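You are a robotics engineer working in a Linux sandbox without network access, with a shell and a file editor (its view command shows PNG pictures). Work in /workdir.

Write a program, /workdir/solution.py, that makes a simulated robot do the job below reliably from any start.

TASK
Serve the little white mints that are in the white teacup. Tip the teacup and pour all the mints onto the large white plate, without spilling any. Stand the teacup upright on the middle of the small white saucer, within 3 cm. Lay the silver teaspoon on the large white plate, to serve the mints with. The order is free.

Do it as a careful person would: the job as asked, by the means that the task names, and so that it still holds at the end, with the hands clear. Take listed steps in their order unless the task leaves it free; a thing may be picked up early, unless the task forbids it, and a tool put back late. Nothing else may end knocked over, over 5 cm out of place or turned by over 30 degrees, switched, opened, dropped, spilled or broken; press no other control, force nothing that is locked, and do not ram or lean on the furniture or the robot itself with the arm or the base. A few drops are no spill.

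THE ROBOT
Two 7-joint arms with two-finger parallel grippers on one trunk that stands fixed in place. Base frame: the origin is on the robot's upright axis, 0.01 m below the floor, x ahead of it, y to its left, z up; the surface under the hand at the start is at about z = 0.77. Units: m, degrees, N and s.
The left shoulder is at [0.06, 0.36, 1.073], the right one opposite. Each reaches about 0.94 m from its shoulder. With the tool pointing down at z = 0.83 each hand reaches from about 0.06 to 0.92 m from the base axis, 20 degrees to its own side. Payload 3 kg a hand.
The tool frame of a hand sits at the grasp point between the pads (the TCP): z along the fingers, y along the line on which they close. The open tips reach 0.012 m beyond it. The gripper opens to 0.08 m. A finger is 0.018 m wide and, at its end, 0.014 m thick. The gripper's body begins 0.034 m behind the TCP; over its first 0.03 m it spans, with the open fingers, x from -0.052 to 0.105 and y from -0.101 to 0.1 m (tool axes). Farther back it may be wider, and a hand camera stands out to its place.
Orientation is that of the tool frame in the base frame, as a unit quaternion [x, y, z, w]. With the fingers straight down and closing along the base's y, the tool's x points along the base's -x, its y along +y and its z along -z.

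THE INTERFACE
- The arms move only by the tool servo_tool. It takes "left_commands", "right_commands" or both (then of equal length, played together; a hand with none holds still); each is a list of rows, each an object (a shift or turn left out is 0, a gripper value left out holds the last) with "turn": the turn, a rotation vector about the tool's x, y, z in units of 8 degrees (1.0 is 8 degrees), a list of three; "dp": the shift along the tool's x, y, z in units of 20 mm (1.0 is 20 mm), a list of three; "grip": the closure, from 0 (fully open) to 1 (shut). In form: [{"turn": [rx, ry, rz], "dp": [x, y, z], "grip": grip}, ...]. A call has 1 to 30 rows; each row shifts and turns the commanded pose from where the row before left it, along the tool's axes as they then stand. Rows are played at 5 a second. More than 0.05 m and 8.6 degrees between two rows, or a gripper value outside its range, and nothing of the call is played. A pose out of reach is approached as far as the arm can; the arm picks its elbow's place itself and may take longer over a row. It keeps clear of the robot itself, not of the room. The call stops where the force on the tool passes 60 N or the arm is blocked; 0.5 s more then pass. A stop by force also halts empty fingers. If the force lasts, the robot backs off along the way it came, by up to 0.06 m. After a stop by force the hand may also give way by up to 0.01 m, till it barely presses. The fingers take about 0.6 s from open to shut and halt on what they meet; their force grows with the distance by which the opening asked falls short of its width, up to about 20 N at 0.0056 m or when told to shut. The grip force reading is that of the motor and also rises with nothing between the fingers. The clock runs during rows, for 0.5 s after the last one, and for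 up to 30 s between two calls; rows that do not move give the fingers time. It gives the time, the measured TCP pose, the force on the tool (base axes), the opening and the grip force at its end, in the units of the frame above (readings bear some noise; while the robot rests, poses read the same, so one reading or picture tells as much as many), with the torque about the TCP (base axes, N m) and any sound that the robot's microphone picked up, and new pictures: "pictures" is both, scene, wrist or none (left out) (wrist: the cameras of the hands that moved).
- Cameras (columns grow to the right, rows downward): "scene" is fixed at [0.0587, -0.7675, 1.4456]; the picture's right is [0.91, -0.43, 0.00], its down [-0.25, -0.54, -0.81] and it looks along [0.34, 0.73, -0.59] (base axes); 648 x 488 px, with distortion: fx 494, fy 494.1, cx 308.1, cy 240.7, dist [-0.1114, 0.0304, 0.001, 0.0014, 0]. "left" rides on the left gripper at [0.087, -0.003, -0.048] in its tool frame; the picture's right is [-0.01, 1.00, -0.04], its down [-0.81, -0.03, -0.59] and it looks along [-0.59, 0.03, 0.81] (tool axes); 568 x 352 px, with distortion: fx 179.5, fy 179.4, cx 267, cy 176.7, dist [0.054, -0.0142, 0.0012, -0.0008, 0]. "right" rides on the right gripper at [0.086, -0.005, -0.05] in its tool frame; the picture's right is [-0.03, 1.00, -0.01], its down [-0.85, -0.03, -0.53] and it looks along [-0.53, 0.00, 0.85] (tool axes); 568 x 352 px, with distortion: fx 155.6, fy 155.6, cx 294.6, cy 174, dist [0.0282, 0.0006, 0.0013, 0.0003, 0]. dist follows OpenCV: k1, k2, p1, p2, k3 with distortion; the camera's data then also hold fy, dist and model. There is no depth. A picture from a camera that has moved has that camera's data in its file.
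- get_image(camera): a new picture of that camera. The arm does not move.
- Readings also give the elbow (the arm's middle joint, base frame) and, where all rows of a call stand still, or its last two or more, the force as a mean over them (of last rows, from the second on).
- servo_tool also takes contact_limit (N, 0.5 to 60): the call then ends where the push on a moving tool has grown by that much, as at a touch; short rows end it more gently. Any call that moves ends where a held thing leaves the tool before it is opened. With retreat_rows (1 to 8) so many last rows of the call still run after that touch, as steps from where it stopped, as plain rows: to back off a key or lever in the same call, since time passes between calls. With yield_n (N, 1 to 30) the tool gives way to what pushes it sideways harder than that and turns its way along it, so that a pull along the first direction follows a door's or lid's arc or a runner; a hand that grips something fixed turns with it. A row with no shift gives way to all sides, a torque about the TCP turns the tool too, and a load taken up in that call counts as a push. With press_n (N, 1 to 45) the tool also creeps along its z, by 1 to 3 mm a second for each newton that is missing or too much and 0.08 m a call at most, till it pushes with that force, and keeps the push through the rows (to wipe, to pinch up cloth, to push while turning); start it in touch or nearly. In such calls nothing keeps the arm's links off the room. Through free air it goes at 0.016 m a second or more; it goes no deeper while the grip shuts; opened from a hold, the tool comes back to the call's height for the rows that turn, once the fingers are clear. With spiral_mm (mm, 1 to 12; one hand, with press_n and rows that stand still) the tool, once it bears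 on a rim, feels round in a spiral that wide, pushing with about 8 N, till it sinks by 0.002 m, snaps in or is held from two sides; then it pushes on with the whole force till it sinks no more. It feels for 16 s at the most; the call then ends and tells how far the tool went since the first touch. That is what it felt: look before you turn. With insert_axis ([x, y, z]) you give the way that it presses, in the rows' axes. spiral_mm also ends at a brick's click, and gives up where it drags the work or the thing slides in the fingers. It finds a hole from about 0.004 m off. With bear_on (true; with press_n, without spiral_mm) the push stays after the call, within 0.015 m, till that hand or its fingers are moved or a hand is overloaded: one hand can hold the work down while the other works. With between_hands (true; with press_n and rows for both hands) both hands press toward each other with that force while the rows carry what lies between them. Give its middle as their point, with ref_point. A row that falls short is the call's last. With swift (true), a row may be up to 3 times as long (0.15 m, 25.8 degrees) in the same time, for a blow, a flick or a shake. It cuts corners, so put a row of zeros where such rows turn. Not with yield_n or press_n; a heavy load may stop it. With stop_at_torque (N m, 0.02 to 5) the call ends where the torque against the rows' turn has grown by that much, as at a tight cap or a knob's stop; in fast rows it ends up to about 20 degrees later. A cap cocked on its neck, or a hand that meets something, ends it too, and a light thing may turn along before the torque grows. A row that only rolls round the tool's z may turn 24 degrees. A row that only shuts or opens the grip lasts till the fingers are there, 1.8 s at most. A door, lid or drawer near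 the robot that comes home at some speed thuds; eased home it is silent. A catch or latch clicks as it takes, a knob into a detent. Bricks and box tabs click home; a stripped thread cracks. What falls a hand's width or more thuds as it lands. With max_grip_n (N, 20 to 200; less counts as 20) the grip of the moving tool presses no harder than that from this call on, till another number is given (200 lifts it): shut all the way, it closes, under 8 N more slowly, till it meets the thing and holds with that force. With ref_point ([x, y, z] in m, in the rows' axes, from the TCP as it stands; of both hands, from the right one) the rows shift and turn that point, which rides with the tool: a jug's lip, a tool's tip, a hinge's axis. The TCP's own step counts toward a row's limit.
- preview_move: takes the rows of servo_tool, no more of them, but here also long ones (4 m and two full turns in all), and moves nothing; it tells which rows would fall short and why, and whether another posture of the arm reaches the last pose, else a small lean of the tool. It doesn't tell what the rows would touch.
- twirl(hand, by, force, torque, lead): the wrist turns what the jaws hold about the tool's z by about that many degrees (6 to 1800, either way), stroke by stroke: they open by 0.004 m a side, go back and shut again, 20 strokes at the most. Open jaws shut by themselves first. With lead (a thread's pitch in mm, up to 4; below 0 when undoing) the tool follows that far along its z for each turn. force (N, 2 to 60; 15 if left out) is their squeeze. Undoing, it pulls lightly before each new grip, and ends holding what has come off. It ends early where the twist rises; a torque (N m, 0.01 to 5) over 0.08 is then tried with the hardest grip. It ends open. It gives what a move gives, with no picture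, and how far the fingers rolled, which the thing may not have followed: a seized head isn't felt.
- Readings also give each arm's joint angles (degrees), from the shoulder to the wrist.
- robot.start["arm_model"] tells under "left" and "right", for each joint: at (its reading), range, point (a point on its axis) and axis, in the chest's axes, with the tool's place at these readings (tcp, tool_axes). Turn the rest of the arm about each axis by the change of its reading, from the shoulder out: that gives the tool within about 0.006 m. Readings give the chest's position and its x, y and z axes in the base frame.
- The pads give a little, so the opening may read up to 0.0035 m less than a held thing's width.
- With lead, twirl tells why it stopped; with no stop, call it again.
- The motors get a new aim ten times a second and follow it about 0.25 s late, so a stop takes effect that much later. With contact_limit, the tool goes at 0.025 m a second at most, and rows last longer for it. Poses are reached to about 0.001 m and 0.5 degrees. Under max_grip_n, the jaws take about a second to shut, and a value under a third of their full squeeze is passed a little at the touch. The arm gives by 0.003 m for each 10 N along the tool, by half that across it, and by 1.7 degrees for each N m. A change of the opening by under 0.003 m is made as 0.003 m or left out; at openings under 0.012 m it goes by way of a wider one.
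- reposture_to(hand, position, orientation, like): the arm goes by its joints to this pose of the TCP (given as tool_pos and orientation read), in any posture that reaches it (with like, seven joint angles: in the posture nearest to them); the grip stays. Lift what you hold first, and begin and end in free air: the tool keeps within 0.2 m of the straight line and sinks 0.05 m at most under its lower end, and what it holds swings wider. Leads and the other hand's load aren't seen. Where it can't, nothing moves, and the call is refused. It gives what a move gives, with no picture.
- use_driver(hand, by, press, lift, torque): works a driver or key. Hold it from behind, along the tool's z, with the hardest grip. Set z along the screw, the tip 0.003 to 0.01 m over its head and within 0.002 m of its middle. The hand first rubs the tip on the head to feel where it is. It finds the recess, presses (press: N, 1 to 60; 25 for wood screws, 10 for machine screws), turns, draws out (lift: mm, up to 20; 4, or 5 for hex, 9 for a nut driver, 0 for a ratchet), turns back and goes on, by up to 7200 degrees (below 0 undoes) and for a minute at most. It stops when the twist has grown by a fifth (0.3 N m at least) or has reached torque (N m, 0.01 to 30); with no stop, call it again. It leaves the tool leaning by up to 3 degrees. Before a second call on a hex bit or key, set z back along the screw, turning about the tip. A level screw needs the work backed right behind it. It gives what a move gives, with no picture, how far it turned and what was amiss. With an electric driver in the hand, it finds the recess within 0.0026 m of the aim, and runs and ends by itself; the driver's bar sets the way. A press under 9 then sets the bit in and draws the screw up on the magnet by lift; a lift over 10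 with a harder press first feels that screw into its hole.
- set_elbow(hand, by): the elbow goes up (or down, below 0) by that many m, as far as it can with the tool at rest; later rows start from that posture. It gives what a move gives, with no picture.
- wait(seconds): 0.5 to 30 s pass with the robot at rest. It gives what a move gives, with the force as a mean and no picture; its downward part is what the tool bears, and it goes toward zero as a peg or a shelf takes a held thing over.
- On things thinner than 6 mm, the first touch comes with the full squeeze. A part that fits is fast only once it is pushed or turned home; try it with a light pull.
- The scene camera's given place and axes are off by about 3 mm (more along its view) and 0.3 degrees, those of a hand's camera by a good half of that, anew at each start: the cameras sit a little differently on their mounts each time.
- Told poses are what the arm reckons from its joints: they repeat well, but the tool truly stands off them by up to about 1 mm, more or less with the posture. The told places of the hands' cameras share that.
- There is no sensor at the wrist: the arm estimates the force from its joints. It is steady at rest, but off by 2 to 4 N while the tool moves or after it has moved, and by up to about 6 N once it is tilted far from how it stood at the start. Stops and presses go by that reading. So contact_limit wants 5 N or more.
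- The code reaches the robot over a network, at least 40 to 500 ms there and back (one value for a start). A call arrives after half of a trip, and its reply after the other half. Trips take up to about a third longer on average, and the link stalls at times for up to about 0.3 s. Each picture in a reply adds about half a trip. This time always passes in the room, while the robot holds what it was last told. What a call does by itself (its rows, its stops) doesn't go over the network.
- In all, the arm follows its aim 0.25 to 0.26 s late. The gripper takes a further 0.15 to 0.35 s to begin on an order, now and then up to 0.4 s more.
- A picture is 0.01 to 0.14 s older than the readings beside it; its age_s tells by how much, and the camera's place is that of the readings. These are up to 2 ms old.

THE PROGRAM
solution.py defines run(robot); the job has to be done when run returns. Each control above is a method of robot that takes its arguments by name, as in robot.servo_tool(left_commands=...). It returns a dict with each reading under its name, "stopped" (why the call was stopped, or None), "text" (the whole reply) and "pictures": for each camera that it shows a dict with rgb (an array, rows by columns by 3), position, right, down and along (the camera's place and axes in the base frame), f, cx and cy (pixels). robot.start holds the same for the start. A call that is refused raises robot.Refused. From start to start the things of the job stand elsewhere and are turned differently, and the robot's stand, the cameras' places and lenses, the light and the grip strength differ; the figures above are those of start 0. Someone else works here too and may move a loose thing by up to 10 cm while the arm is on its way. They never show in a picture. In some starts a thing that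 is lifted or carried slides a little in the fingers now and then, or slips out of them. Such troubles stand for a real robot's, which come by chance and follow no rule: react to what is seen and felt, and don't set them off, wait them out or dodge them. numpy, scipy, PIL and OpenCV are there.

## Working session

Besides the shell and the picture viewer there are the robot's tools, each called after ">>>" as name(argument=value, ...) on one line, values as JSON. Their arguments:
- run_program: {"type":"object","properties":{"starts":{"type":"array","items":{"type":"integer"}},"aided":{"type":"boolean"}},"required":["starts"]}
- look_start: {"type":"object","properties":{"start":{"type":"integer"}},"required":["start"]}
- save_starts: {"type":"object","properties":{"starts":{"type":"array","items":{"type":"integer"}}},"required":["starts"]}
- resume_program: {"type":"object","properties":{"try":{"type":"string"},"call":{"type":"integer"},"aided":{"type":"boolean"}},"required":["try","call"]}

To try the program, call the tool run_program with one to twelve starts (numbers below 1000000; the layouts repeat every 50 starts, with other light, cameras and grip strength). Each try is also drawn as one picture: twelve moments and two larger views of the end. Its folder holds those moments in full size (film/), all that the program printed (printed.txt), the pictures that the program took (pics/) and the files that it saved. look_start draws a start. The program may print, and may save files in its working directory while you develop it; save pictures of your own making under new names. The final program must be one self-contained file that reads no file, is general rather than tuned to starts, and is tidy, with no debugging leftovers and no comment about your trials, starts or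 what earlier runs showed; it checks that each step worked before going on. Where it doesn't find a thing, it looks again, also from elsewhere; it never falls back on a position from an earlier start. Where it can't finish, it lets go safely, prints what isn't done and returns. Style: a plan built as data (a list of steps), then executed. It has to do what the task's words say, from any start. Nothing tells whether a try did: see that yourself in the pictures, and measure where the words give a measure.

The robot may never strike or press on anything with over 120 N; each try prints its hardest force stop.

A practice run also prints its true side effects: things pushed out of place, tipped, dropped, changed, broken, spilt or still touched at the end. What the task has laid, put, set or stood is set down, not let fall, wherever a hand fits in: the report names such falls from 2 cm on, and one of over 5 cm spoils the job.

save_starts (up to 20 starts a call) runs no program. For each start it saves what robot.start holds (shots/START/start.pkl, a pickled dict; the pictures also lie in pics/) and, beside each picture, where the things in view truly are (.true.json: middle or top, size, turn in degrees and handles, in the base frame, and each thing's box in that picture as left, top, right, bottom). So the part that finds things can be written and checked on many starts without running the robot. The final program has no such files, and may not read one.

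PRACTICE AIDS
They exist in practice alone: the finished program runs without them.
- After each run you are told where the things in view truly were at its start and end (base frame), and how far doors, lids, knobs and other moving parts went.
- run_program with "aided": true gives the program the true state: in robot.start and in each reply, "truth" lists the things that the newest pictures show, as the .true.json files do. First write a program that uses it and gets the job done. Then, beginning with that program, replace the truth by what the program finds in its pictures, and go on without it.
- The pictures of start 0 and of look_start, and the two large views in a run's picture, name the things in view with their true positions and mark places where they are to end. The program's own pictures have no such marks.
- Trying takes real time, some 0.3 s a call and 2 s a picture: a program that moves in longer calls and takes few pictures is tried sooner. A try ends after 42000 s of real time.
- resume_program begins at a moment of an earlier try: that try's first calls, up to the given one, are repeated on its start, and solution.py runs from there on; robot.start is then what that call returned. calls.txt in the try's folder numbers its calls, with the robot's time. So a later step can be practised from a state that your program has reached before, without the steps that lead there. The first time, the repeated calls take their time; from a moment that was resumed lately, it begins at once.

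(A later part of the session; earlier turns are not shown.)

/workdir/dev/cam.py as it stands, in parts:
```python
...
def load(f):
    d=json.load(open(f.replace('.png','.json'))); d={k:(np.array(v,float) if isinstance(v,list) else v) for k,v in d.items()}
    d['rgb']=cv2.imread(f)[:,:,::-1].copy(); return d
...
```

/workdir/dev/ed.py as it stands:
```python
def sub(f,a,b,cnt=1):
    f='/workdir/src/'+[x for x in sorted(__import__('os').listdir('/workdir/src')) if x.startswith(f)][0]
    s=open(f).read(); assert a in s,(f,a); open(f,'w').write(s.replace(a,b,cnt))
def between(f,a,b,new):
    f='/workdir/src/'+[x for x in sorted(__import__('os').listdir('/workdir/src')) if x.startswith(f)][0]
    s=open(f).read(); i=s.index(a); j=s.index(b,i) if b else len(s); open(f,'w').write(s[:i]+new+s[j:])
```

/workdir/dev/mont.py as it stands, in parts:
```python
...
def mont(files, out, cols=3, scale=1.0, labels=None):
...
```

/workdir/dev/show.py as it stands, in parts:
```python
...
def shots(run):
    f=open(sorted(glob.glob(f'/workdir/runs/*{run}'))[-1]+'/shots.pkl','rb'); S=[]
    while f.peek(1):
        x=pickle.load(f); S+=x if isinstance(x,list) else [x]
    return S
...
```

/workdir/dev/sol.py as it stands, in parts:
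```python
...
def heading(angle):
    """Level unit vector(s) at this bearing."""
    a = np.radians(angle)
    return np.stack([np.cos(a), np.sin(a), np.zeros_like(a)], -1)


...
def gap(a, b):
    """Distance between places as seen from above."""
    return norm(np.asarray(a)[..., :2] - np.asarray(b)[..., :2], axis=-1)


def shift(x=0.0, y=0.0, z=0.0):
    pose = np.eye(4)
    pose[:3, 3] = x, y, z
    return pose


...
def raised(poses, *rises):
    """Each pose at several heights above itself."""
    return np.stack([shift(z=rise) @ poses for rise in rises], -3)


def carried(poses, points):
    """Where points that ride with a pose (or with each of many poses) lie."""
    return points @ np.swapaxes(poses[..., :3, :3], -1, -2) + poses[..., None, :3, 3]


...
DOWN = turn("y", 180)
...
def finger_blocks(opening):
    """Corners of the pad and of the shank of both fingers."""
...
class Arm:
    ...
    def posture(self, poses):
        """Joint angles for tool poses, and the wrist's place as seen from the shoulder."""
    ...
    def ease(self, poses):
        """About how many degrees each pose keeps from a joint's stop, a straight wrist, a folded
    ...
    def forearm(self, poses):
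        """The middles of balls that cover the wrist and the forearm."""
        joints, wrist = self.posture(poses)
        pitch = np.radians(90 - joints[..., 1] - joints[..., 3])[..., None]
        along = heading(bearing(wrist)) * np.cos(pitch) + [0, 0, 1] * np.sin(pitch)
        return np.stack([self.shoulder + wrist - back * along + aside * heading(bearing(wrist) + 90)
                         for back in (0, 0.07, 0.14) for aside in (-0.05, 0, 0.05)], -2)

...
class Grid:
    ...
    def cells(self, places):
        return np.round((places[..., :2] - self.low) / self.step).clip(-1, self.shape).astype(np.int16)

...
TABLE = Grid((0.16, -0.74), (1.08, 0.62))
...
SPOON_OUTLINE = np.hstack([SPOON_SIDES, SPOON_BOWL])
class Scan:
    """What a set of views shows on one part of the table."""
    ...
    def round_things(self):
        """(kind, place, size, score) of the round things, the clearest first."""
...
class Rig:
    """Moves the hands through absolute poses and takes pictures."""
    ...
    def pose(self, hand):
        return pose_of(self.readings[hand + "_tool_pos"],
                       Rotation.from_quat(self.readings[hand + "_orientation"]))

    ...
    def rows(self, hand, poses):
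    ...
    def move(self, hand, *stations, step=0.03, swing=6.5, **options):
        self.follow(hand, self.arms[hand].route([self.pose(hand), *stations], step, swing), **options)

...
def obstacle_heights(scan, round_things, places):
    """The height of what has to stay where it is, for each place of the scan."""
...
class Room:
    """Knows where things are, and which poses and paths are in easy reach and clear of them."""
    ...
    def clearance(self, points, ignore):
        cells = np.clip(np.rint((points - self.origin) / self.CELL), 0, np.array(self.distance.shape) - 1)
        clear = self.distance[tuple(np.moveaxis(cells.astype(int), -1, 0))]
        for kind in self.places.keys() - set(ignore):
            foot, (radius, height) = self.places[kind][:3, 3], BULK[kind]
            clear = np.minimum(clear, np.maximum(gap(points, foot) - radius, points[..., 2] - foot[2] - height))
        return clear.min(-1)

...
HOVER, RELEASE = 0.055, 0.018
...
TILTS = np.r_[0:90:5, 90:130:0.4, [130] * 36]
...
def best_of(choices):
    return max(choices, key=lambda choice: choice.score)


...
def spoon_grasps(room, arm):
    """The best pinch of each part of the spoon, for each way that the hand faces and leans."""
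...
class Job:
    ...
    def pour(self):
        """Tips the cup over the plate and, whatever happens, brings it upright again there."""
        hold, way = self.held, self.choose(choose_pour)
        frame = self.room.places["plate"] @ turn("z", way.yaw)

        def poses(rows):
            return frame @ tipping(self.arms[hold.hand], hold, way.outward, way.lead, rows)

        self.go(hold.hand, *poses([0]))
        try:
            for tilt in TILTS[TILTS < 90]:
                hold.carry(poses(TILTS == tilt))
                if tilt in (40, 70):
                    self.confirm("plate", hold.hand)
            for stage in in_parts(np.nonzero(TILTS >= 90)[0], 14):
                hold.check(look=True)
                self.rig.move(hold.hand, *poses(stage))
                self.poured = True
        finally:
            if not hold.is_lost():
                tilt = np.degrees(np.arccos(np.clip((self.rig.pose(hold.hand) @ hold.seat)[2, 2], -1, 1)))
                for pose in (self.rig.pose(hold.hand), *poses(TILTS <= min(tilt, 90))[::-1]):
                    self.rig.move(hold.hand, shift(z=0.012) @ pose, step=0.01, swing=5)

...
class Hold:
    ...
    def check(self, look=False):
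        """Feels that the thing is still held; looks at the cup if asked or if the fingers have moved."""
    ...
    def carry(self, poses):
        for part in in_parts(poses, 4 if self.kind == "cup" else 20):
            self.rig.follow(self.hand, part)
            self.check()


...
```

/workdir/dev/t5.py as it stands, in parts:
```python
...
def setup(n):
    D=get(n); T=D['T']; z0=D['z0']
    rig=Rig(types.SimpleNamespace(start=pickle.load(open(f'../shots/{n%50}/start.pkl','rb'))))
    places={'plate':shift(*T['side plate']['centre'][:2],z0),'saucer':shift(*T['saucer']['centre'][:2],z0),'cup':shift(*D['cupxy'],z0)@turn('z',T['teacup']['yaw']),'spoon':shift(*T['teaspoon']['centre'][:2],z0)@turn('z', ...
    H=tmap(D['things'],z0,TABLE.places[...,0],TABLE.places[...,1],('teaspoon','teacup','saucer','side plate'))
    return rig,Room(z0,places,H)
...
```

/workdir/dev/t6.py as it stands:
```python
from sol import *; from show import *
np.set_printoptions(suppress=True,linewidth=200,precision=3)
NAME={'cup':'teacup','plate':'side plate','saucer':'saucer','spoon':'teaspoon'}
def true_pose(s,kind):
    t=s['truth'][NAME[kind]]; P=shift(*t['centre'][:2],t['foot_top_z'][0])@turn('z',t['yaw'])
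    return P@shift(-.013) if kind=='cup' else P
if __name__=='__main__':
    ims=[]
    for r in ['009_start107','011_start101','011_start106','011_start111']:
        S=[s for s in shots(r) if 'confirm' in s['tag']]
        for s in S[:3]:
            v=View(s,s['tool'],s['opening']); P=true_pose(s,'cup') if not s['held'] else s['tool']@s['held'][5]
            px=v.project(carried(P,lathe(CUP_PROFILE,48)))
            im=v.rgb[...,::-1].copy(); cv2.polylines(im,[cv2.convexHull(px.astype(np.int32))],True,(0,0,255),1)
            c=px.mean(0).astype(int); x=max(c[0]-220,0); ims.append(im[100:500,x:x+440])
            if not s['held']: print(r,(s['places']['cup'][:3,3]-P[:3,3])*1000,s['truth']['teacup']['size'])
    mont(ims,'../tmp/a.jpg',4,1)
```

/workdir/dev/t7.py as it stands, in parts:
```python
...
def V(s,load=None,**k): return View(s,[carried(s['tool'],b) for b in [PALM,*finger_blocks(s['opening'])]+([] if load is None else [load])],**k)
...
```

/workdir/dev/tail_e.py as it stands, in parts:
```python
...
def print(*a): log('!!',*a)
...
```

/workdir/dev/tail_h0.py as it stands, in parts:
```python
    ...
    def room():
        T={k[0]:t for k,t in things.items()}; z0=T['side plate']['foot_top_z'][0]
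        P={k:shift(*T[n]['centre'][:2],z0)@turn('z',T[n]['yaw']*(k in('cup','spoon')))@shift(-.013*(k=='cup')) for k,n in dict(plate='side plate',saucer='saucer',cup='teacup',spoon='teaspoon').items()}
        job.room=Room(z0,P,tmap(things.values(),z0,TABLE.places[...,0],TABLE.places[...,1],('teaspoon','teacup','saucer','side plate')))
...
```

View /workdir/tmp/b.jpg

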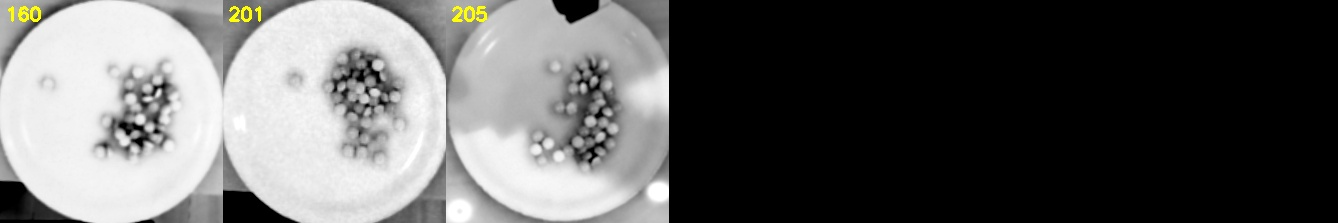

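View /workdir/tmp/a.jpg

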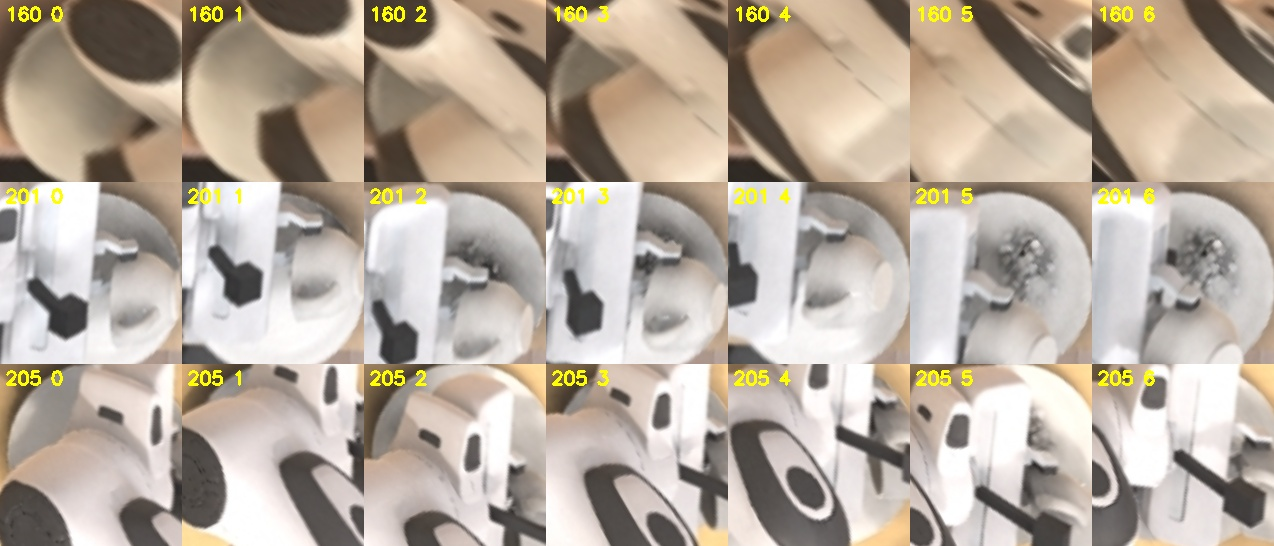

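```bash
cd /workdir; grep -v '^  File\|^    ' runs/037_start168/log.txt | tail -9 | cut -c1-140; grep -E '!!|==|HELD|MOVED|best_for|stop ' runs/037_start205/log.txt | cut -c1-130 | head -50
```

```text
   86.4 r 2 [ 0.498 -0.322  0.876] F [-0.3, 0.8, -0.1] op 0.0041 q [  -7    5   10  144   12   38 -108]  
   87.5 r 2 [ 0.499 -0.324  0.88 ] F [0.9, 0.7, 0.0] op 0.0041 q [  -8    6   10  142   19   42 -115]  
   88.5 r 1 [ 0.498 -0.324  0.883] F [0.4, 4.1, -0.9] op 0.0041 q [ -10    6   10  141   24   45 -120]  
   89.6 r 2 [ 0.498 -0.324  0.882] F [0.7, -0.2, -0.4] op 0.0037 q [ -11    7   10  141   30   48 -127]  
   90.6 r 1 [ 0.499 -0.323  0.882] F [-0.1, 1.7, 0.8] op 0.0037 q [ -13    9    9  139   33   52 -130]  
   91.6 r 1 [ 0.498 -0.324  0.88 ] F [0.0, 0.6, -0.8] op 0.0037 q [ -14   10    9  138   37   55 -135]  
Traceback (most recent call last):
Refused: row 1 steps farther than a row can; nothing moved

== take_for cup choose_stand choose_pour
   # best_for ('right', 'cup', 0.56, 1.0, 'w', 0.005, 'o', 0.032, 'x', 0.03, 'ypr', array([135.,   5., -20.]))
   HELD 50.9 teacup [ 0.  1. -0.] tilt 4 planned 0 op 0.0045
   HELD 55.9 teacup [-1. -0. -6.] tilt 2 planned 0 op 0.0048
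!! the cup has slipped in the fingers
== set_down choose_aside
   HELD 58.1 teacup [ 2. -0.  6.] tilt 6 planned 1 op 0.0045
   67.0 r 30 [0.372 0.011 0.829] F [1.0, -1.6, -1.5] op 0.0044 q [  26   23   26  129  -29   49 -180] stop stopped in row 29 (righ
   HELD 68.6 teacup [ 3. -0.  3.] tilt 0 planned 0 op 0.0224
== take_for cup choose_stand choose_pour
   # best_for ('right', 'cup', 0.56, 1.0, 'w', 0.005, 'o', 0.032, 'x', 0.03, 'ypr', array([135.,   5., -20.]))
   HELD 136.4 teacup [-0.  1. -1.] tilt 4 planned 0 op 0.0046
   HELD 142.8 teacup [  9.  12. -17.] tilt 32 planned 0 op 0.0139
   HELD 144.7 teacup [ 1.  0. -7.] tilt 4 planned 0 op 0.0044
   HELD 146.7 teacup [0. 0. 2.] tilt 4 planned 0 op 0.0043
   HELD 152.8 teacup [2. 2. 1.] tilt 6 planned 1 op 0.0037
   HELD 161.8 teacup [ 0.  4. -1.] tilt 46 planned 50 op 0.0035
   HELD 168.2 teacup [2. 1. 3.] tilt 75 planned 73 op 0.0035
!! the cup has slipped in the fingers
== set_down choose_aside
   HELD 193.6 teacup [-0.  2.  1.] tilt 5 planned 0 op 0.003
  202.4 r 30 [0.47  0.028 0.832] F [1.3, -1.3, -1.0] op 0.003 q [  25   31   21  114  -23   51 -174] stop stopped in row 26 (right
   HELD 202.4 teacup [2. 0. 2.] tilt 5 planned 6 op 0.003
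   HELD 204.0 teacup [ 1. -1. -1.] tilt 0 planned 6 op 0.021
== take_for cup choose_stand choose_pour
   # best_for ('right', 'cup', 1.0, 1.0, 'w', 0.005, 'o', 0.032, 'x', 0.025, 'ypr', array([145.,   5., -40.]))
   HELD 272.5 teacup [-0.  2. -1.] tilt 4 planned 0 op 0.0052
== set_down choose_stand
  384.9 r 30 [0.342 0.194 0.828] F [0.1, -1.8, 0.0] op 0.0051 q [  55   58   21   67  -30   98 -183] stop stopped in row 25 (right
== locate plate
```

```bash
cd /workdir && grep -v 'q \[' runs/037_start168/log.txt | grep -v '^  File\|^    ' | cut -c1-140; grep -E '^ +(7[0-9]|8[0-3])\.' runs/037_start168/log.txt | cut -c1-75; echo; awk '/HELD 136.4/,/cup has slipped/' runs/037_start205/log.txt | sed -E 's/ q \[.*//; s/array//' | cut -c1-90 | head -64
```

```text
VAR {'J': 0.011, 'rate': 0.4, 'wx': 11, 'wy': 30}
== take_for cup choose_stand choose_pour
   # best_for ('right', 'cup', 0.79, 1.0, 'w', 0.005, 'o', 0.032, 'x', -0.032, 'ypr', array([-125.,    5.,  -40.]))
   # offset_seen ('cup', array([ 0., -4.,  2.]))
   elbow 40.1 0.016 0.011 [0.695 0.04  0.823] [ 16  49  20  93  53  18 -87] 
   # offset_seen ('cup', array([ 0., -4.,  2.]))
   # fit_cup (array([ 1., -4., -2.]), 0.53)
   HELD 44.7 teacup [-3.  1. -2.] tilt 2 planned 0 op 0.0044
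   # fit_cup (array([ 2., -4., -1.]), 0.52)
   # fit_cup (array([ 3., -5., -4., -3.,  1.]), 0.56)
   # choose ('choose_pour', 0.92, (100, 225, 0.04))
   # offset_seen ('plate', array([0., 0., 0.]))
   # offset_seen ('plate', array([0., 0., 0.]))
   # fit_cup (array([ 3., -5., -1.]), 0.42)
   # fit_cup (array([ 3., -5., -4., -5.,  2.]), 0.64)
Traceback (most recent call last):
Refused: row 1 steps farther than a row can; nothing moved

   70.0 r 1 [ 0.484 -0.305  0.856] F [0.1, -0.2, -1.3] op 0.0044 q [  1   7
   71.0 r 1 [ 0.48  -0.298  0.854] F [1.4, -0.2, -0.8] op 0.0044 q [  4   8
   72.0 r 1 [ 0.475 -0.293  0.851] F [1.5, -0.6, 0.5] op 0.0044 q [  6   9 
   72.9 r 1 [ 0.47  -0.287  0.848] F [1.1, -0.8, -0.6] op 0.0044 q [  8  10
   74.2 r 1 [ 0.467 -0.281  0.845] F [0.8, -0.4, -1.3] op 0.0041 q [ 11  12
   76.5 r 2 [ 0.466 -0.28   0.856] F [0.9, -0.6, -1.0] op 0.0041 q [ 11  10
   77.7 r 2 [ 0.475 -0.291  0.866] F [1.8, 0.9, 0.2] op 0.0041 q [  8   8  
   78.8 r 1 [ 0.48  -0.297  0.867] F [1.7, 2.0, -0.7] op 0.0041 q [  6   7 
   79.9 r 1 [ 0.483 -0.303  0.869] F [1.3, 0.3, -1.5] op 0.0041 q [  4   6 
   81.0 r 2 [ 0.489 -0.307  0.871] F [0.6, 2.4, -2.0] op 0.0041 q [  2   5 
   82.2 r 2 [ 0.492 -0.313  0.872] F [0.0, 0.7, -0.3] op 0.0041 q [  0   5 
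   83.1 r 1 [ 0.498 -0.318  0.873] F [-0.6, 2.0, -1.9] op 0.0041 q [ -2   5

   HELD 136.4 teacup [-0.  1. -1.] tilt 4 planned 0 op 0.0046
   # fit_cup (([ 0., -5.,  1.]), 0.42)
   # fit_cup (([-1., -3.,  1., -3.,  3.]), 0.48)
   # choose ('choose_pour', 0.56, (100, 0, 0))
  139.9 r 4 [ 0.386 -0.016  0.845] F [1.6, -2.3, -2.4] op 0.0045
  141.3 r 4 [ 0.396 -0.037  0.863] F [-0.3, -2.3, -3.8] op 0.0045
  142.8 r 4 [ 0.41  -0.066  0.871] F [0.1, 0.3, -1.3] op 0.0139
   HELD 142.8 teacup [  9.  12. -17.] tilt 32 planned 0 op 0.0139
   # fit_cup (([ 2., -4., -0.]), 0.07)
   # fit_cup (([  2.,  -4.,   1., -20.,  27.]), 0.25)
  144.7 r 4 [ 0.428 -0.107  0.871] F [0.4, 0.0, -2.1] op 0.0044
   HELD 144.7 teacup [ 1.  0. -7.] tilt 4 planned 0 op 0.0044
   # fit_cup (([ 2., -2., -2.]), 0.21)
   # fit_cup (([-1., -3., -0., -1., 10.]), 0.48)
  146.7 r 4 [ 0.447 -0.147  0.87 ] F [1.4, 0.3, -2.5] op 0.0043
   HELD 146.7 teacup [0. 0. 2.] tilt 4 planned 0 op 0.0043
  148.1 r 4 [ 0.465 -0.185  0.871] F [0.4, 0.5, -3.9] op 0.0043
  149.5 r 4 [ 0.482 -0.222  0.871] F [1.7, 1.1, -2.5] op 0.0037
   # fit_cup (([ 0., -4.,  1.]), 0.38)
   # fit_cup (([-1., -5.,  0., -4., 12.]), 0.42)
  151.4 r 4 [ 0.5   -0.26   0.871] F [1.7, 0.3, -2.7] op 0.0037
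  152.8 r 4 [ 0.513 -0.288  0.863] F [-0.3, -1.4, -2.5] op 0.0037
   HELD 152.8 teacup [2. 2. 1.] tilt 6 planned 1 op 0.0037
  153.6 r 1 [ 0.513 -0.288  0.872] F [1.0, 1.2, -4.0] op 0.0037
  154.4 r 1 [ 0.514 -0.288  0.874] F [0.6, -1.8, -3.5] op 0.0037
  155.2 r 1 [ 0.512 -0.287  0.872] F [1.1, 1.1, -2.5] op 0.0037
  156.0 r 1 [ 0.513 -0.287  0.873] F [0.4, -1.7, -3.4] op 0.0037
  156.8 r 1 [ 0.512 -0.286  0.874] F [0.3, -0.9, -2.2] op 0.0037
  157.6 r 1 [ 0.513 -0.284  0.874] F [0.2, -1.9, -3.6] op 0.0037
  158.4 r 1 [ 0.512 -0.283  0.875] F [1.4, -1.7, -3.8] op 0.0037
  159.2 r 1 [ 0.511 -0.28   0.874] F [0.9, -1.3, -1.6] op 0.0037
  160.0 r 1 [ 0.511 -0.277  0.872] F [0.1, -3.6, -3.1] op 0.0037
   # offset_seen ('plate', ([0., 0., 0.]))
  160.9 r 1 [ 0.51  -0.276  0.868] F [1.4, -2.6, -3.2] op 0.0037
  161.8 r 1 [ 0.51  -0.272  0.864] F [0.2, -2.6, -2.0] op 0.0035
   HELD 161.8 teacup [ 0.  4. -1.] tilt 46 planned 50 op 0.0035
  162.6 r 1 [ 0.51 -0.27  0.86] F [0.0, -4.1, -3.7] op 0.0035
  163.3 r 1 [ 0.509 -0.266  0.856] F [-0.1, -2.6, -3.4] op 0.0035
  164.2 r 1 [ 0.508 -0.263  0.852] F [0.3, -2.7, -2.7] op 0.0035
  164.9 r 1 [ 0.507 -0.26   0.848] F [-0.9, -4.0, -1.5] op 0.0035
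   # offset_seen ('plate', ([0., 0., 0.]))
  165.9 r 1 [ 0.508 -0.256  0.844] F [-0.4, -2.9, -1.5] op 0.0035
  166.7 r 1 [ 0.506 -0.253  0.84 ] F [-0.5, -3.7, -1.4] op 0.0035
   # fit_cup (([-1., -5., -2.]), 0.32)
   # fit_cup (([ 1., -4., -1., -7., 12.]), 0.49)
  168.2 r 2 [ 0.506 -0.252  0.852] F [-1.1, -2.9, -4.2] op 0.0035
   HELD 168.2 teacup [2. 1. 3.] tilt 75 planned 73 op 0.0035
  169.2 r 2 [ 0.508 -0.258  0.861] F [-2.5, -3.4, -3.8] op 0.0035
  170.3 r 2 [ 0.508 -0.262  0.865] F [-0.8, -2.9, -1.0] op 0.0035
  171.3 r 1 [ 0.509 -0.264  0.87 ] F [0.0, -2.1, -3.3] op 0.0035
  172.3 r 2 [ 0.51  -0.268  0.873] F [-0.6, -2.6, -3.7] op 0.0035
  173.3 r 2 [ 0.509 -0.272  0.878] F [1.1, -2.5, -2.9] op 0.0035
  174.1 r 1 [ 0.511 -0.275  0.882] F [-1.4, -4.2, -4.1] op 0.0035
  175.2 r 2 [ 0.511 -0.277  0.885] F [1.4, -1.2, -3.6] op 0.0035
  176.2 r 2 [ 0.511 -0.28   0.888] F [0.7, -1.9, -2.3] op 0.0035
  177.1 r 1 [ 0.512 -0.281  0.889] F [0.1, -1.5, -3.2] op 0.0035
  178.1 r 2 [ 0.512 -0.283  0.889] F [0.7, -1.7, -1.0] op 0.0035
  179.1 r 2 [ 0.512 -0.286  0.888] F [-0.4, -1.6, -2.4] op 0.0035
  180.0 r 1 [ 0.512 -0.287  0.887] F [0.5, -1.3, -3.5] op 0.0035
  181.0 r 2 [ 0.514 -0.288  0.887] F [-0.7, -2.2, -1.2] op 0.0035
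  181.8 r 1 [ 0.513 -0.288  0.886] F [-0.9, -0.7, -1.7] op 0.0035
  182.9 r 2 [ 0.513 -0.289  0.886] F [-0.1, -1.6, -2.6] op 0.0035
!! the cup has slipped in the fingers
```

```bash
cd /workdir/dev && python3 - <<'E'
from ed import *
sub('p8',"""                hold.carry(poses(TILTS == tilt))
""","""                self.rig.move(hold.hand, *poses(TILTS == tilt))
                hold.check()
""")
E
cat > toy.py <<'E'
import mujoco,numpy as np,sys,time
from scipy.spatial.transform import Rotation as R
def shell(prof,n,t):
    s=''
    for (r0,z0),(r1,z1) in zip(prof,prof[1:]):
        L=np.hypot(r1-r0,z1-z0); a=np.arctan2(z1-z0,r1-r0); c=np.array([(r0+r1)/2+t*np.sin(a),0,(z0+z1)/2-t*np.cos(a)])
        for k in range(n):
            Z=R.from_euler('z',(k+.3)*2*np.pi/n); q=(Z*R.from_euler('y',-a)).as_quat(scalar_first=True)
            s+='<geom type="box" contype="2" conaffinity="0" size="%f %f %f" pos="%f %f %f" quat="%f %f %f %f"/>'%(L/2,r1*np.tan(np.pi/n),t,*Z.apply(c),*q)
    return s
def model(N,mu,roll,rng):
    cup=shell([(.018,.006),(.0315,.022),(.036,.034),(.0388,.062)],16,.002)+'<geom type="cylinder" contype="2" conaffinity="0" size=".02 .003" pos="0 0 .003"/>'
    P=[(x,y,z) for z in np.arange(.02,.1,.0105) for x in np.arange(-1.5,2)*.0105 for y in np.arange(-1.5,2)*.0105][:N]
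    mints=''.join('<body pos="%f %f %f" quat="%f %f %f %f"><freejoint/><geom type="ellipsoid" size=".005 .005 .0031" conaffinity="3" density="1400"/></body>'%(x-.085,y,z+.04,*rng.normal(size=4)) for x,y,z in P)
    return mujoco.MjModel.from_xml_string(f'''<mujoco><option timestep=".002" cone="elliptic" impratio="5" solver="CG" iterations="25" tolerance="1e-9" integrator="implicitfast"/><default><geom condim="6" friction="{mu} .001 {roll}" solref=".005 1"/></default><worldbody>
<geom type="plane" size="1 1 1" contype="2" conaffinity="0"/><geom type="box" size=".056 .056 .003" pos="0 0 .003" contype="2" conaffinity="0"/>{shell([(.055,.006),(.098,.02)],20,.002)}
<body pos="0 0 0" gravcomp="1"><joint type="slide" axis="1 0 0"/><joint type="slide" axis="0 1 0"/><joint type="slide" axis="0 0 1"/><joint axis="0 1 0" armature="1"/><inertial pos="0 0 0" mass="5" diaginertia="1 1 1"/><body pos="-.043 0 -.062" gravcomp="1">{cup}</body></body>{mints}</worldbody></mujoco>''')
def trial(pattern,seed,w=13,roll=.0006,mu=None,N=None):
    rng=np.random.default_rng(seed); N=N or int(rng.integers(42,62)); mu=mu or rng.uniform(.32,.46)
    m=model(N,mu,roll,rng); d=mujoco.MjData(m); rows,stage=pattern(int(rng.integers(0,360)))
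    T=[0,.5,2.5,3]; Q=[(-.042,0,.102,0),(-.042,0,.102,0),(*rows[0][:2],rows[0][2]+.004,rows[0][3]-5),rows[0]]
    for i,r in enumerate(rows):
        T.append(T[-1]+.2); Q.append(r)
        if i%stage==stage-1: T.append(T[-1]+1.0); Q.append(r)
    Q=np.array(Q,float); Q[:,3]=np.radians(Q[:,3]); ts=np.arange(0,T[-1]+1,.002); A=np.stack([np.interp(ts,T,q) for q in Q.T],1)
    q=A[0].copy(); v=q*0; out=np.full(N,np.nan); tl=out.copy(); end=1e9
    for k,(t,a) in enumerate(zip(ts,A)):
        v+=.002*(w*w*(a-q)-2*w*v); d.qpos[:4]=q; d.qvel[:4]=v; q=q+.002*v; mujoco.mj_step(m,d)
        if k%25==0:
            p=d.qpos[4:].reshape(-1,7); new=(p[:,2]<q[2]+.001)&np.isnan(out)&(t>2.6)&(p[:,0]>q[0]-.005); out[new]=t; tl[new]=np.degrees(q[3])
            inside=(p[:,2]>q[2]+.003)&(p[:,0]<q[0])
            if t>3 and not inside.any(): end=min(end,t+1.5)
            if t>end: break
    p=d.qpos[4:].reshape(-1,7)[:,:3].copy()
    return dict(p=p,N=N,mu=mu,dur=np.diff(np.nanpercentile(out,[10,90]))[0],tilt=np.nanpercentile(tl,[10,90]))
def old(ph):
    tl=np.r_[90:130:.4]; i=np.arange(len(tl))+ph; s=np.interp(tl,(90,93),(0,1)); y=.038*s*np.sin(np.radians(30*i))
    return np.c_[-.042+8*y*y+.011*s*np.sin(np.radians(11*i)),y,tl*0+.021,tl],14
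def jig(J=.011,rate=.25,wy=30,wx=11,ax=.011,par=8,x0=-.042,t0=85,ell=0,ay=.038):
    def f(ph):
        tl=np.r_[t0:115:rate]; n=np.arange(len(tl)); i=n+ph; s=np.minimum(n/8,1); y=ay*s*np.sin(np.radians(wy*i)); sh=(np.r_[.5,np.ones(17),.5,0]*(-1)**np.arange(20))[n%20]
        return np.c_[x0+par*y*y+s*(ax*np.sin(np.radians(wx*i))+ell*np.cos(np.radians(wy*i))+J*sh),y,tl*0+.021,tl],20
    return f
def job(a): return trial(eval(a[0]),a[1])
if __name__=='__main__':
    import multiprocessing as mp,cv2
    from mont import mont
    n=int(sys.argv[1]); ims=[];L=[]
    with mp.Pool(2) as pool:
        for name in sys.argv[2:]:
            t=time.time(); Rs=pool.map(job,[(name,s) for s in range(n)]); rad=[np.hypot(*r['p'][:,:2].T) for r in Rs]
            top=np.array([r['p'][:,2].max() for r in Rs])*1000; dens=[(np.linalg.norm(r['p'][:,None,:2]-r['p'][:,:2],axis=2)<.015).sum(1).max() for r in Rs]
            print(name,'dur %.1f'%np.mean([r['dur'] for r in Rs]),'tilt',np.mean([r['tilt'] for r in Rs],0).round(),'top %.1f/%.1f'%(top.mean(),top.max()),'dens %.1f/%d'%(np.mean(dens),max(dens)),'upper %.1f'%np.mean([(r['p'][:,2]>.0135).sum() for r in Rs]),'far',sum((r>.07).sum() for r in rad),'out',sum((r>.098).sum() for r in rad),'t',round(time.time()-t),flush=True)
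            for r in Rs[:8]:
                im=np.full((160,160,3),60,np.uint8); cv2.circle(im,(80,80),78,(120,120,120),1)
                for x,y,z in r['p'][np.argsort(r['p'][:,2])]: cv2.circle(im,(int(80-x*800),int(80+y*800)),4,(255,255,255) if z<.0135 else (0,255,255) if z<.018 else (0,0,255),-1)
                ims.append(im); L.append('')
    mont(ims,'../tmp/a.jpg',min(n,8),1,L)
E
OMP_NUM_THREADS=1 timeout 550 python3 toy.py 4 old 'jig()' 'jig(.018,.4,t0=90)' 2>&1 | tail
```

```text
old dur 5.8 tilt [ 96. 104.] top 18.4/21.9 dens 14.5/17 upper 9.8 far 0 out 0 t 13
jig() dur 7.5 tilt [ 93. 101.] top 15.8/17.7 dens 12.2/14 upper 7.0 far 0 out 0 t 18
jig(.018,.4,t0=90) dur 4.3 tilt [ 93. 100.] top 15.5/17.4 dens 12.2/14 upper 3.5 far 0 out 0 t 9
```

```bash
cd /workdir/dev && sed -i 's/impratio="5" solver="CG" iterations="25"/impratio="60" solver="Newton" iterations="20"/; s/roll=.0006/roll=.001/; s/uniform(.32,.46)/uniform(.33,.44)/' toy.py && OMP_NUM_THREADS=1 timeout 570 python3 toy.py 4 old 'jig()' 'jig(.018,.4,t0=90)' 2>&1 | tail
```

```text
old dur 5.5 tilt [ 95. 103.] top 19.5/20.7 dens 16.2/19 upper 11.8 far 0 out 0 t 257
```

View /workdir/tmp/a.jpg

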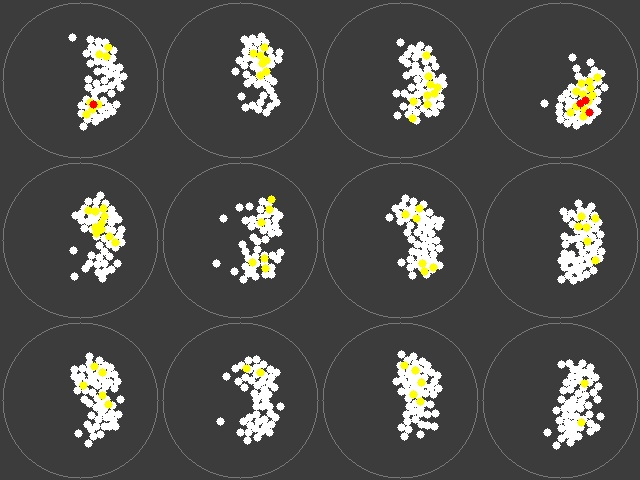

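```bash
cd /workdir/dev && sed -i 's/impratio="60" solver="Newton" iterations="20"/impratio="8" solver="CG" iterations="30"/; s/roll=.001/roll=.0008/' toy.py && OMP_NUM_THREADS=1 python3 toy.py 24 old 'jig()' 'jig(.018,.4,t0=86)' 'jig(.018,.25)' 'jig(.015,.25)' 'jig(.015,.25,ax=.017,x0=-.037)' 'jig(.015,.25,ax=0,ell=.016,par=4,x0=-.034)' 'jig(.015,.25,ax=0,ell=.016,par=4,x0=-.034,wy=36)' 'jig(.015,.25,ax=.016,wx=60,x0=-.036)' 'jig(.015,.25,wy=20,wx=13)' 'jig(.015,.25,wy=45,wx=17)' 'jig(.015,.125,ax=.017,x0=-.037)' > ../tmp/toy1.txt 2>&1; cat ../tmp/toy1.txt
```

```text
Still running in the background as job /tmp/bash_jobs.1000/146d63111769 (pid 9676).
```

```bash
cd /workdir/dev && cat > t22.py <<'E'
from t7 import *
import types,sol
np.set_printoptions(suppress=True,linewidth=200,legacy='1.25',precision=3)
A=shots('035_start211'); S=[s for s in A if s['tag'].endswith('survey')]; print(len(S))
S=S[18:36]; vs=[V(s) for s in S]; last=[s for s in A if s['clock']>S[-1]['clock'] and 'take_for/locate' in s['tag']][5]
table,places=last['table'],last['places']; sc=Scan(vs,TABLE,table); rt=sc.round_things(); H=obstacle_heights(sc,rt,places)
pickle.dump((table,places,H),open('../tmp/r211.pkl','wb'))
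print([(k,p) for k,p,_,_ in rt if gap(p,places['spoon'][:3,3])<.25],places['spoon'][:3,3])
rig=Rig(types.SimpleNamespace(start=pickle.load(open('../shots/11/start.pkl','rb')))); room=Room(table,places,H)
for arm in rig.arms.values():
    for g in sorted(spoon_grasps(room,arm),key=lambda g:-g.score)[:3]:
        P=raised(g.pose,0,HOVER); pts=np.vstack([arm.body,*finger_blocks(g.opening)])
        print(arm.name,round(g.score,2),arm.ease(P),room.clearance(carried(P,pts),('spoon',)),room.clearance(arm.forearm(P),('spoon',))-.06,norm(arm.posture(P)[1],axis=-1),arm.posture(P)[0][0].round(),Rotation.from_matrix((inv(places['spoon'])@g.pose@DOWN)[:3,:3]).as_euler('ZXY',True).round())
im=cv2.applyColorMap((H/.16*255).astype(np.uint8),cv2.COLORMAP_JET); c=TABLE.cells(carried(places['spoon'],SPOON_OUTLINE[0])); im[c[:,0],c[:,1]]=255
cv2.imwrite('../tmp/a.jpg',cv2.resize(im[200:,260:540][::-1,::-1],None,fx=1.6,fy=1.6))
E
python3 t22.py; cat ../tmp/toy1.txt
```

```text
72
[('mug', array([0.73 , 0.092])), ('mug', array([0.814, 0.268])), ('sugar bowl', array([0.972, 0.092]))] [0.812 0.049 0.759]
left 0.0 [2.162 5.417] [0.003 0.003] [0.054 0.09 ] [0.704 0.697] [ 24.  71.   0.  51. -10.  49. -44.] [-174.   12.   -0.]
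left -0.0 [-0.038  0.476] [-0.001  0.008] [0.054 0.094] [0.685 0.679] [  19.   65.    0.   62.    5.   43. -205.] [40.  0. 10.]
left -0.0 [-0.047  3.747] [-0.001  0.004] [0.044 0.094] [0.708 0.701] [18. 74.  0. 47. 36. 55. 99.] [-0.  6. 30.]
right -0.11 [-1.339  2.674] [-0.001  0.003] [0.024 0.067] [0.711 0.703] [ 26.  76.   0.  45.  13.  42. -35.] [-48.   0. -20.]
right -0.13 [-0.609 -1.508] [-0.001 -0.001] [0.019 0.045] [0.709 0.698] [ 31.  78.   0.  46.  45.  26. 115.] [140.   0.  40.]
right -0.16 [-0.068 -1.952] [-0.001 -0.001] [0.024 0.062] [0.703 0.694] [ 27.  73.   0.  51.  33.  37. 115.] [148.   0.  30.]
old dur 5.6 tilt [ 96. 104.] top 17.9/25.0 dens 14.1/17 upper 8.8 far 0 out 0 t 75
jig() dur 7.5 tilt [ 94. 102.] top 16.6/20.1 dens 12.4/15 upper 6.9 far 0 out 0 t 114
jig(.018,.4,t0=86) dur 5.0 tilt [ 92. 100.] top 16.2/19.2 dens 12.9/17 upper 7.4 far 0 out 0 t 65
jig(.018,.25) dur 7.6 tilt [91. 99.] top 16.3/19.3 dens 12.9/15 upper 7.3 far 0 out 0 t 92
jig(.015,.25) dur 7.3 tilt [ 93. 100.] top 16.3/18.5 dens 12.9/15 upper 7.5 far 0 out 0 t 106
jig(.015,.25,ax=.017,x0=-.037) dur 8.2 tilt [ 92. 100.] top 15.5/18.0 dens 11.7/14 upper 5.0 far 0 out 0 t 102
jig(.015,.25,ax=0,ell=.016,par=4,x0=-.034) dur 7.8 tilt [ 92. 100.] top 16.2/28.3 dens 11.4/14 upper 6.2 far 0 out 0 t 100
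jig(.015,.25,ax=0,ell=.016,par=4,x0=-.034,wy=36) dur 8.0 tilt [ 92. 100.] top 17.4/28.4 dens 12.7/16 upper 6.9 far 0 out 0 t 98
jig(.015,.25,ax=.016,wx=60,x0=-.036) dur 8.4 tilt [ 92. 100.] top 17.1/23.4 dens 13.1/17 upper 7.4 far 0 out 0 t 95
```

View /workdir/tmp/a.jpg

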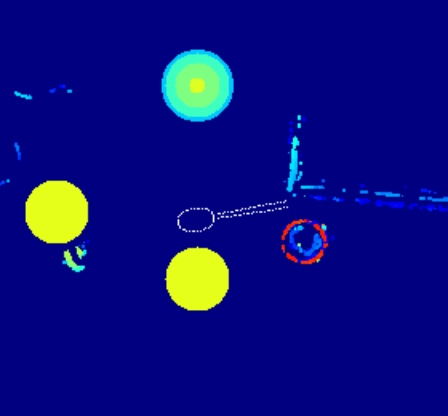

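```bash
cd /workdir/dev && cat > t23.py <<'E'
from t5 import *
import multiprocessing as mp
def one(n):
    rig,room=setup(n); rng=np.random.default_rng(n); P0=room.places['spoon']; out=[]; base=room.comfort
    room.places['cup']=room.places['saucer']
    for k in range(400):
        d=heading(rng.uniform(0,360))*rng.uniform(.04,.1)
        if min(room.clearance(carried(shift(*d*s)@P0,SPOON_OUTLINE[0]),('spoon',)) for s in(.25,.5,.75,1))<.006: continue
        room.places['spoon']=shift(*d)@P0; r=[]
        for sl in(0,3):
            room.comfort=lambda *a,**k:base(*a,**{**k,'slack':sl})
            r.append(best_of(spoon_grasps(room,rig.arms['left'])).score)
            if r[-1]<=0: r[-1]=max(r[-1],best_of(spoon_grasps(room,rig.arms['right'])).score)
            if r[0]>.02: r.append(r[0]); break
        out.append((*r,*room.places['spoon'][:2,3]))
        if len(out)==10: break
    return np.reshape(out,(-1,4))
if __name__=='__main__':
    with mp.Pool(2) as p: Rs=p.map(one,range(20),1)
    for n,r in enumerate(Rs):
        if (r[:,0]<=0).any(): print(n,len(r),r[r[:,0]<=0].round(2).tolist())
    A=np.vstack(Rs); print(len(A),(A[:,:2]<=0).sum(0),(A[:,:2]<=.02).sum(0))
E
while pgrep -f toy.py >/dev/null; do sleep 5; done; tail -3 ../tmp/toy1.txt; OMP_NUM_THREADS=1 python3 t23.py
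```

```text
jig(.015,.25,wy=20,wx=13) dur 7.3 tilt [ 93. 100.] top 17.2/20.6 dens 13.6/17 upper 8.9 far 0 out 0 t 106
jig(.015,.25,wy=45,wx=17) dur 7.7 tilt [ 92. 100.] top 16.8/19.6 dens 13.0/15 upper 8.1 far 0 out 0 t 96
jig(.015,.125,ax=.017,x0=-.037) dur 15.2 tilt [ 92. 100.] top 15.5/20.0 dens 11.3/14 upper 4.5 far 0 out 0 t 168
3 10 [[-0.0, -0.0, 0.86, 0.2], [-0.01, 0.0, 0.87, 0.2]]
9 10 [[-0.0, -0.04, 0.77, 0.3]]
200 [3 2] [21 19]
```

```bash
cd /workdir/dev && python3 - <<'E'
s=open('toy.py').read()
s=s.replace("ell=0,ay=.038)","ell=0,ay=.038,h=.021,tri=0)").replace("+J*sh),y,tl*0+.021,tl],20","+J*sh),y,tl*0+h,tl],20")
s=s.replace("y=ay*s*np.sin(np.radians(wy*i));","y=np.sin(np.radians(wy*i)); y=ay*s*(np.arcsin(y)*2/np.pi if tri else y);")
s=s.replace("'far',","'third',int((top>18.5).sum()),'far',")
open('toy.py','w').write(s)
E
B='ax=.017,x0=-.037'; OMP_NUM_THREADS=1 python3 toy.py 48 "jig(.015,.5,$B)" "jig(.015,.5,$B,h=.025)" "jig(.015,.5,$B,tri=1,ay=.05,par=6)" "jig(.015,.5,$B,ay=.046,par=6)" "jig(.015,.5,ax=.022,x0=-.032,ay=.046,par=5)" "jig(.015,.5,ax=.022,x0=-.032,tri=1,ay=.052,par=5)" "jig(.015,.5,ax=.022,x0=-.032,tri=1,ay=.052,par=5,wx=7)" "jig(.015,.5,ax=.022,x0=-.032,tri=1,ay=.052,par=5,wx=19)" "jig(.015,.5)" "jig(0,.5)" > ../tmp/toy2.txt 2>&1; cat ../tmp/toy2.txt
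```

```text
Still running in the background as job /tmp/bash_jobs.1000/56dc287af754 (pid 9874).
```

```bash
while pgrep -f 'toy.py 48' >/dev/null; do sleep 5; done; cat /workdir/tmp/toy2.txt
```

```text
Still running in the background as job /tmp/bash_jobs.1000/30c63294c05a (pid 9895).
```

```bash
cat /workdir/tmp/toy2.txt | sed 's/tilt \[[^]]*\]//'
```

```text
jig(.015,.5,ax=.017,x0=-.037) dur 3.9  top 15.6/20.2 dens 11.5/16 upper 4.9 third 3 far 0 out 0 t 117
jig(.015,.5,ax=.017,x0=-.037,h=.025) dur 4.1  top 15.9/32.2 dens 11.3/17 upper 4.4 third 5 far 0 out 0 t 121
jig(.015,.5,ax=.017,x0=-.037,tri=1,ay=.05,par=6) dur 4.2  top 15.5/19.6 dens 11.0/15 upper 4.1 third 2 far 0 out 0 t 126
jig(.015,.5,ax=.017,x0=-.037,ay=.046,par=6) dur 4.0  top 15.6/20.0 dens 11.1/16 upper 4.5 third 2 far 0 out 0 t 124
jig(.015,.5,ax=.022,x0=-.032,ay=.046,par=5) dur 3.8  top 15.4/18.8 dens 10.9/15 upper 3.6 third 1 far 4 out 0 t 124
jig(.015,.5,ax=.022,x0=-.032,tri=1,ay=.052,par=5) dur 4.1  top 15.1/18.4 dens 10.6/16 upper 3.6 third 0 far 1 out 0 t 123
jig(.015,.5,ax=.022,x0=-.032,tri=1,ay=.052,par=5,wx=7) dur 4.1  top 15.8/20.8 dens 11.3/15 upper 4.8 third 3 far 2 out 0 t 124
jig(.015,.5,ax=.022,x0=-.032,tri=1,ay=.052,par=5,wx=19) dur 4.0  top 15.1/20.0 dens 10.3/14 upper 3.5 third 2 far 1 out 0 t 123
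jig(.015,.5) dur 3.8  top 16.6/21.6 dens 12.9/17 upper 7.4 third 6 far 0 out 0 t 130
jig(0,.5) dur 3.3  top 17.3/22.6 dens 13.8/18 upper 8.7 third 16 far 0 out 0 t 150
```

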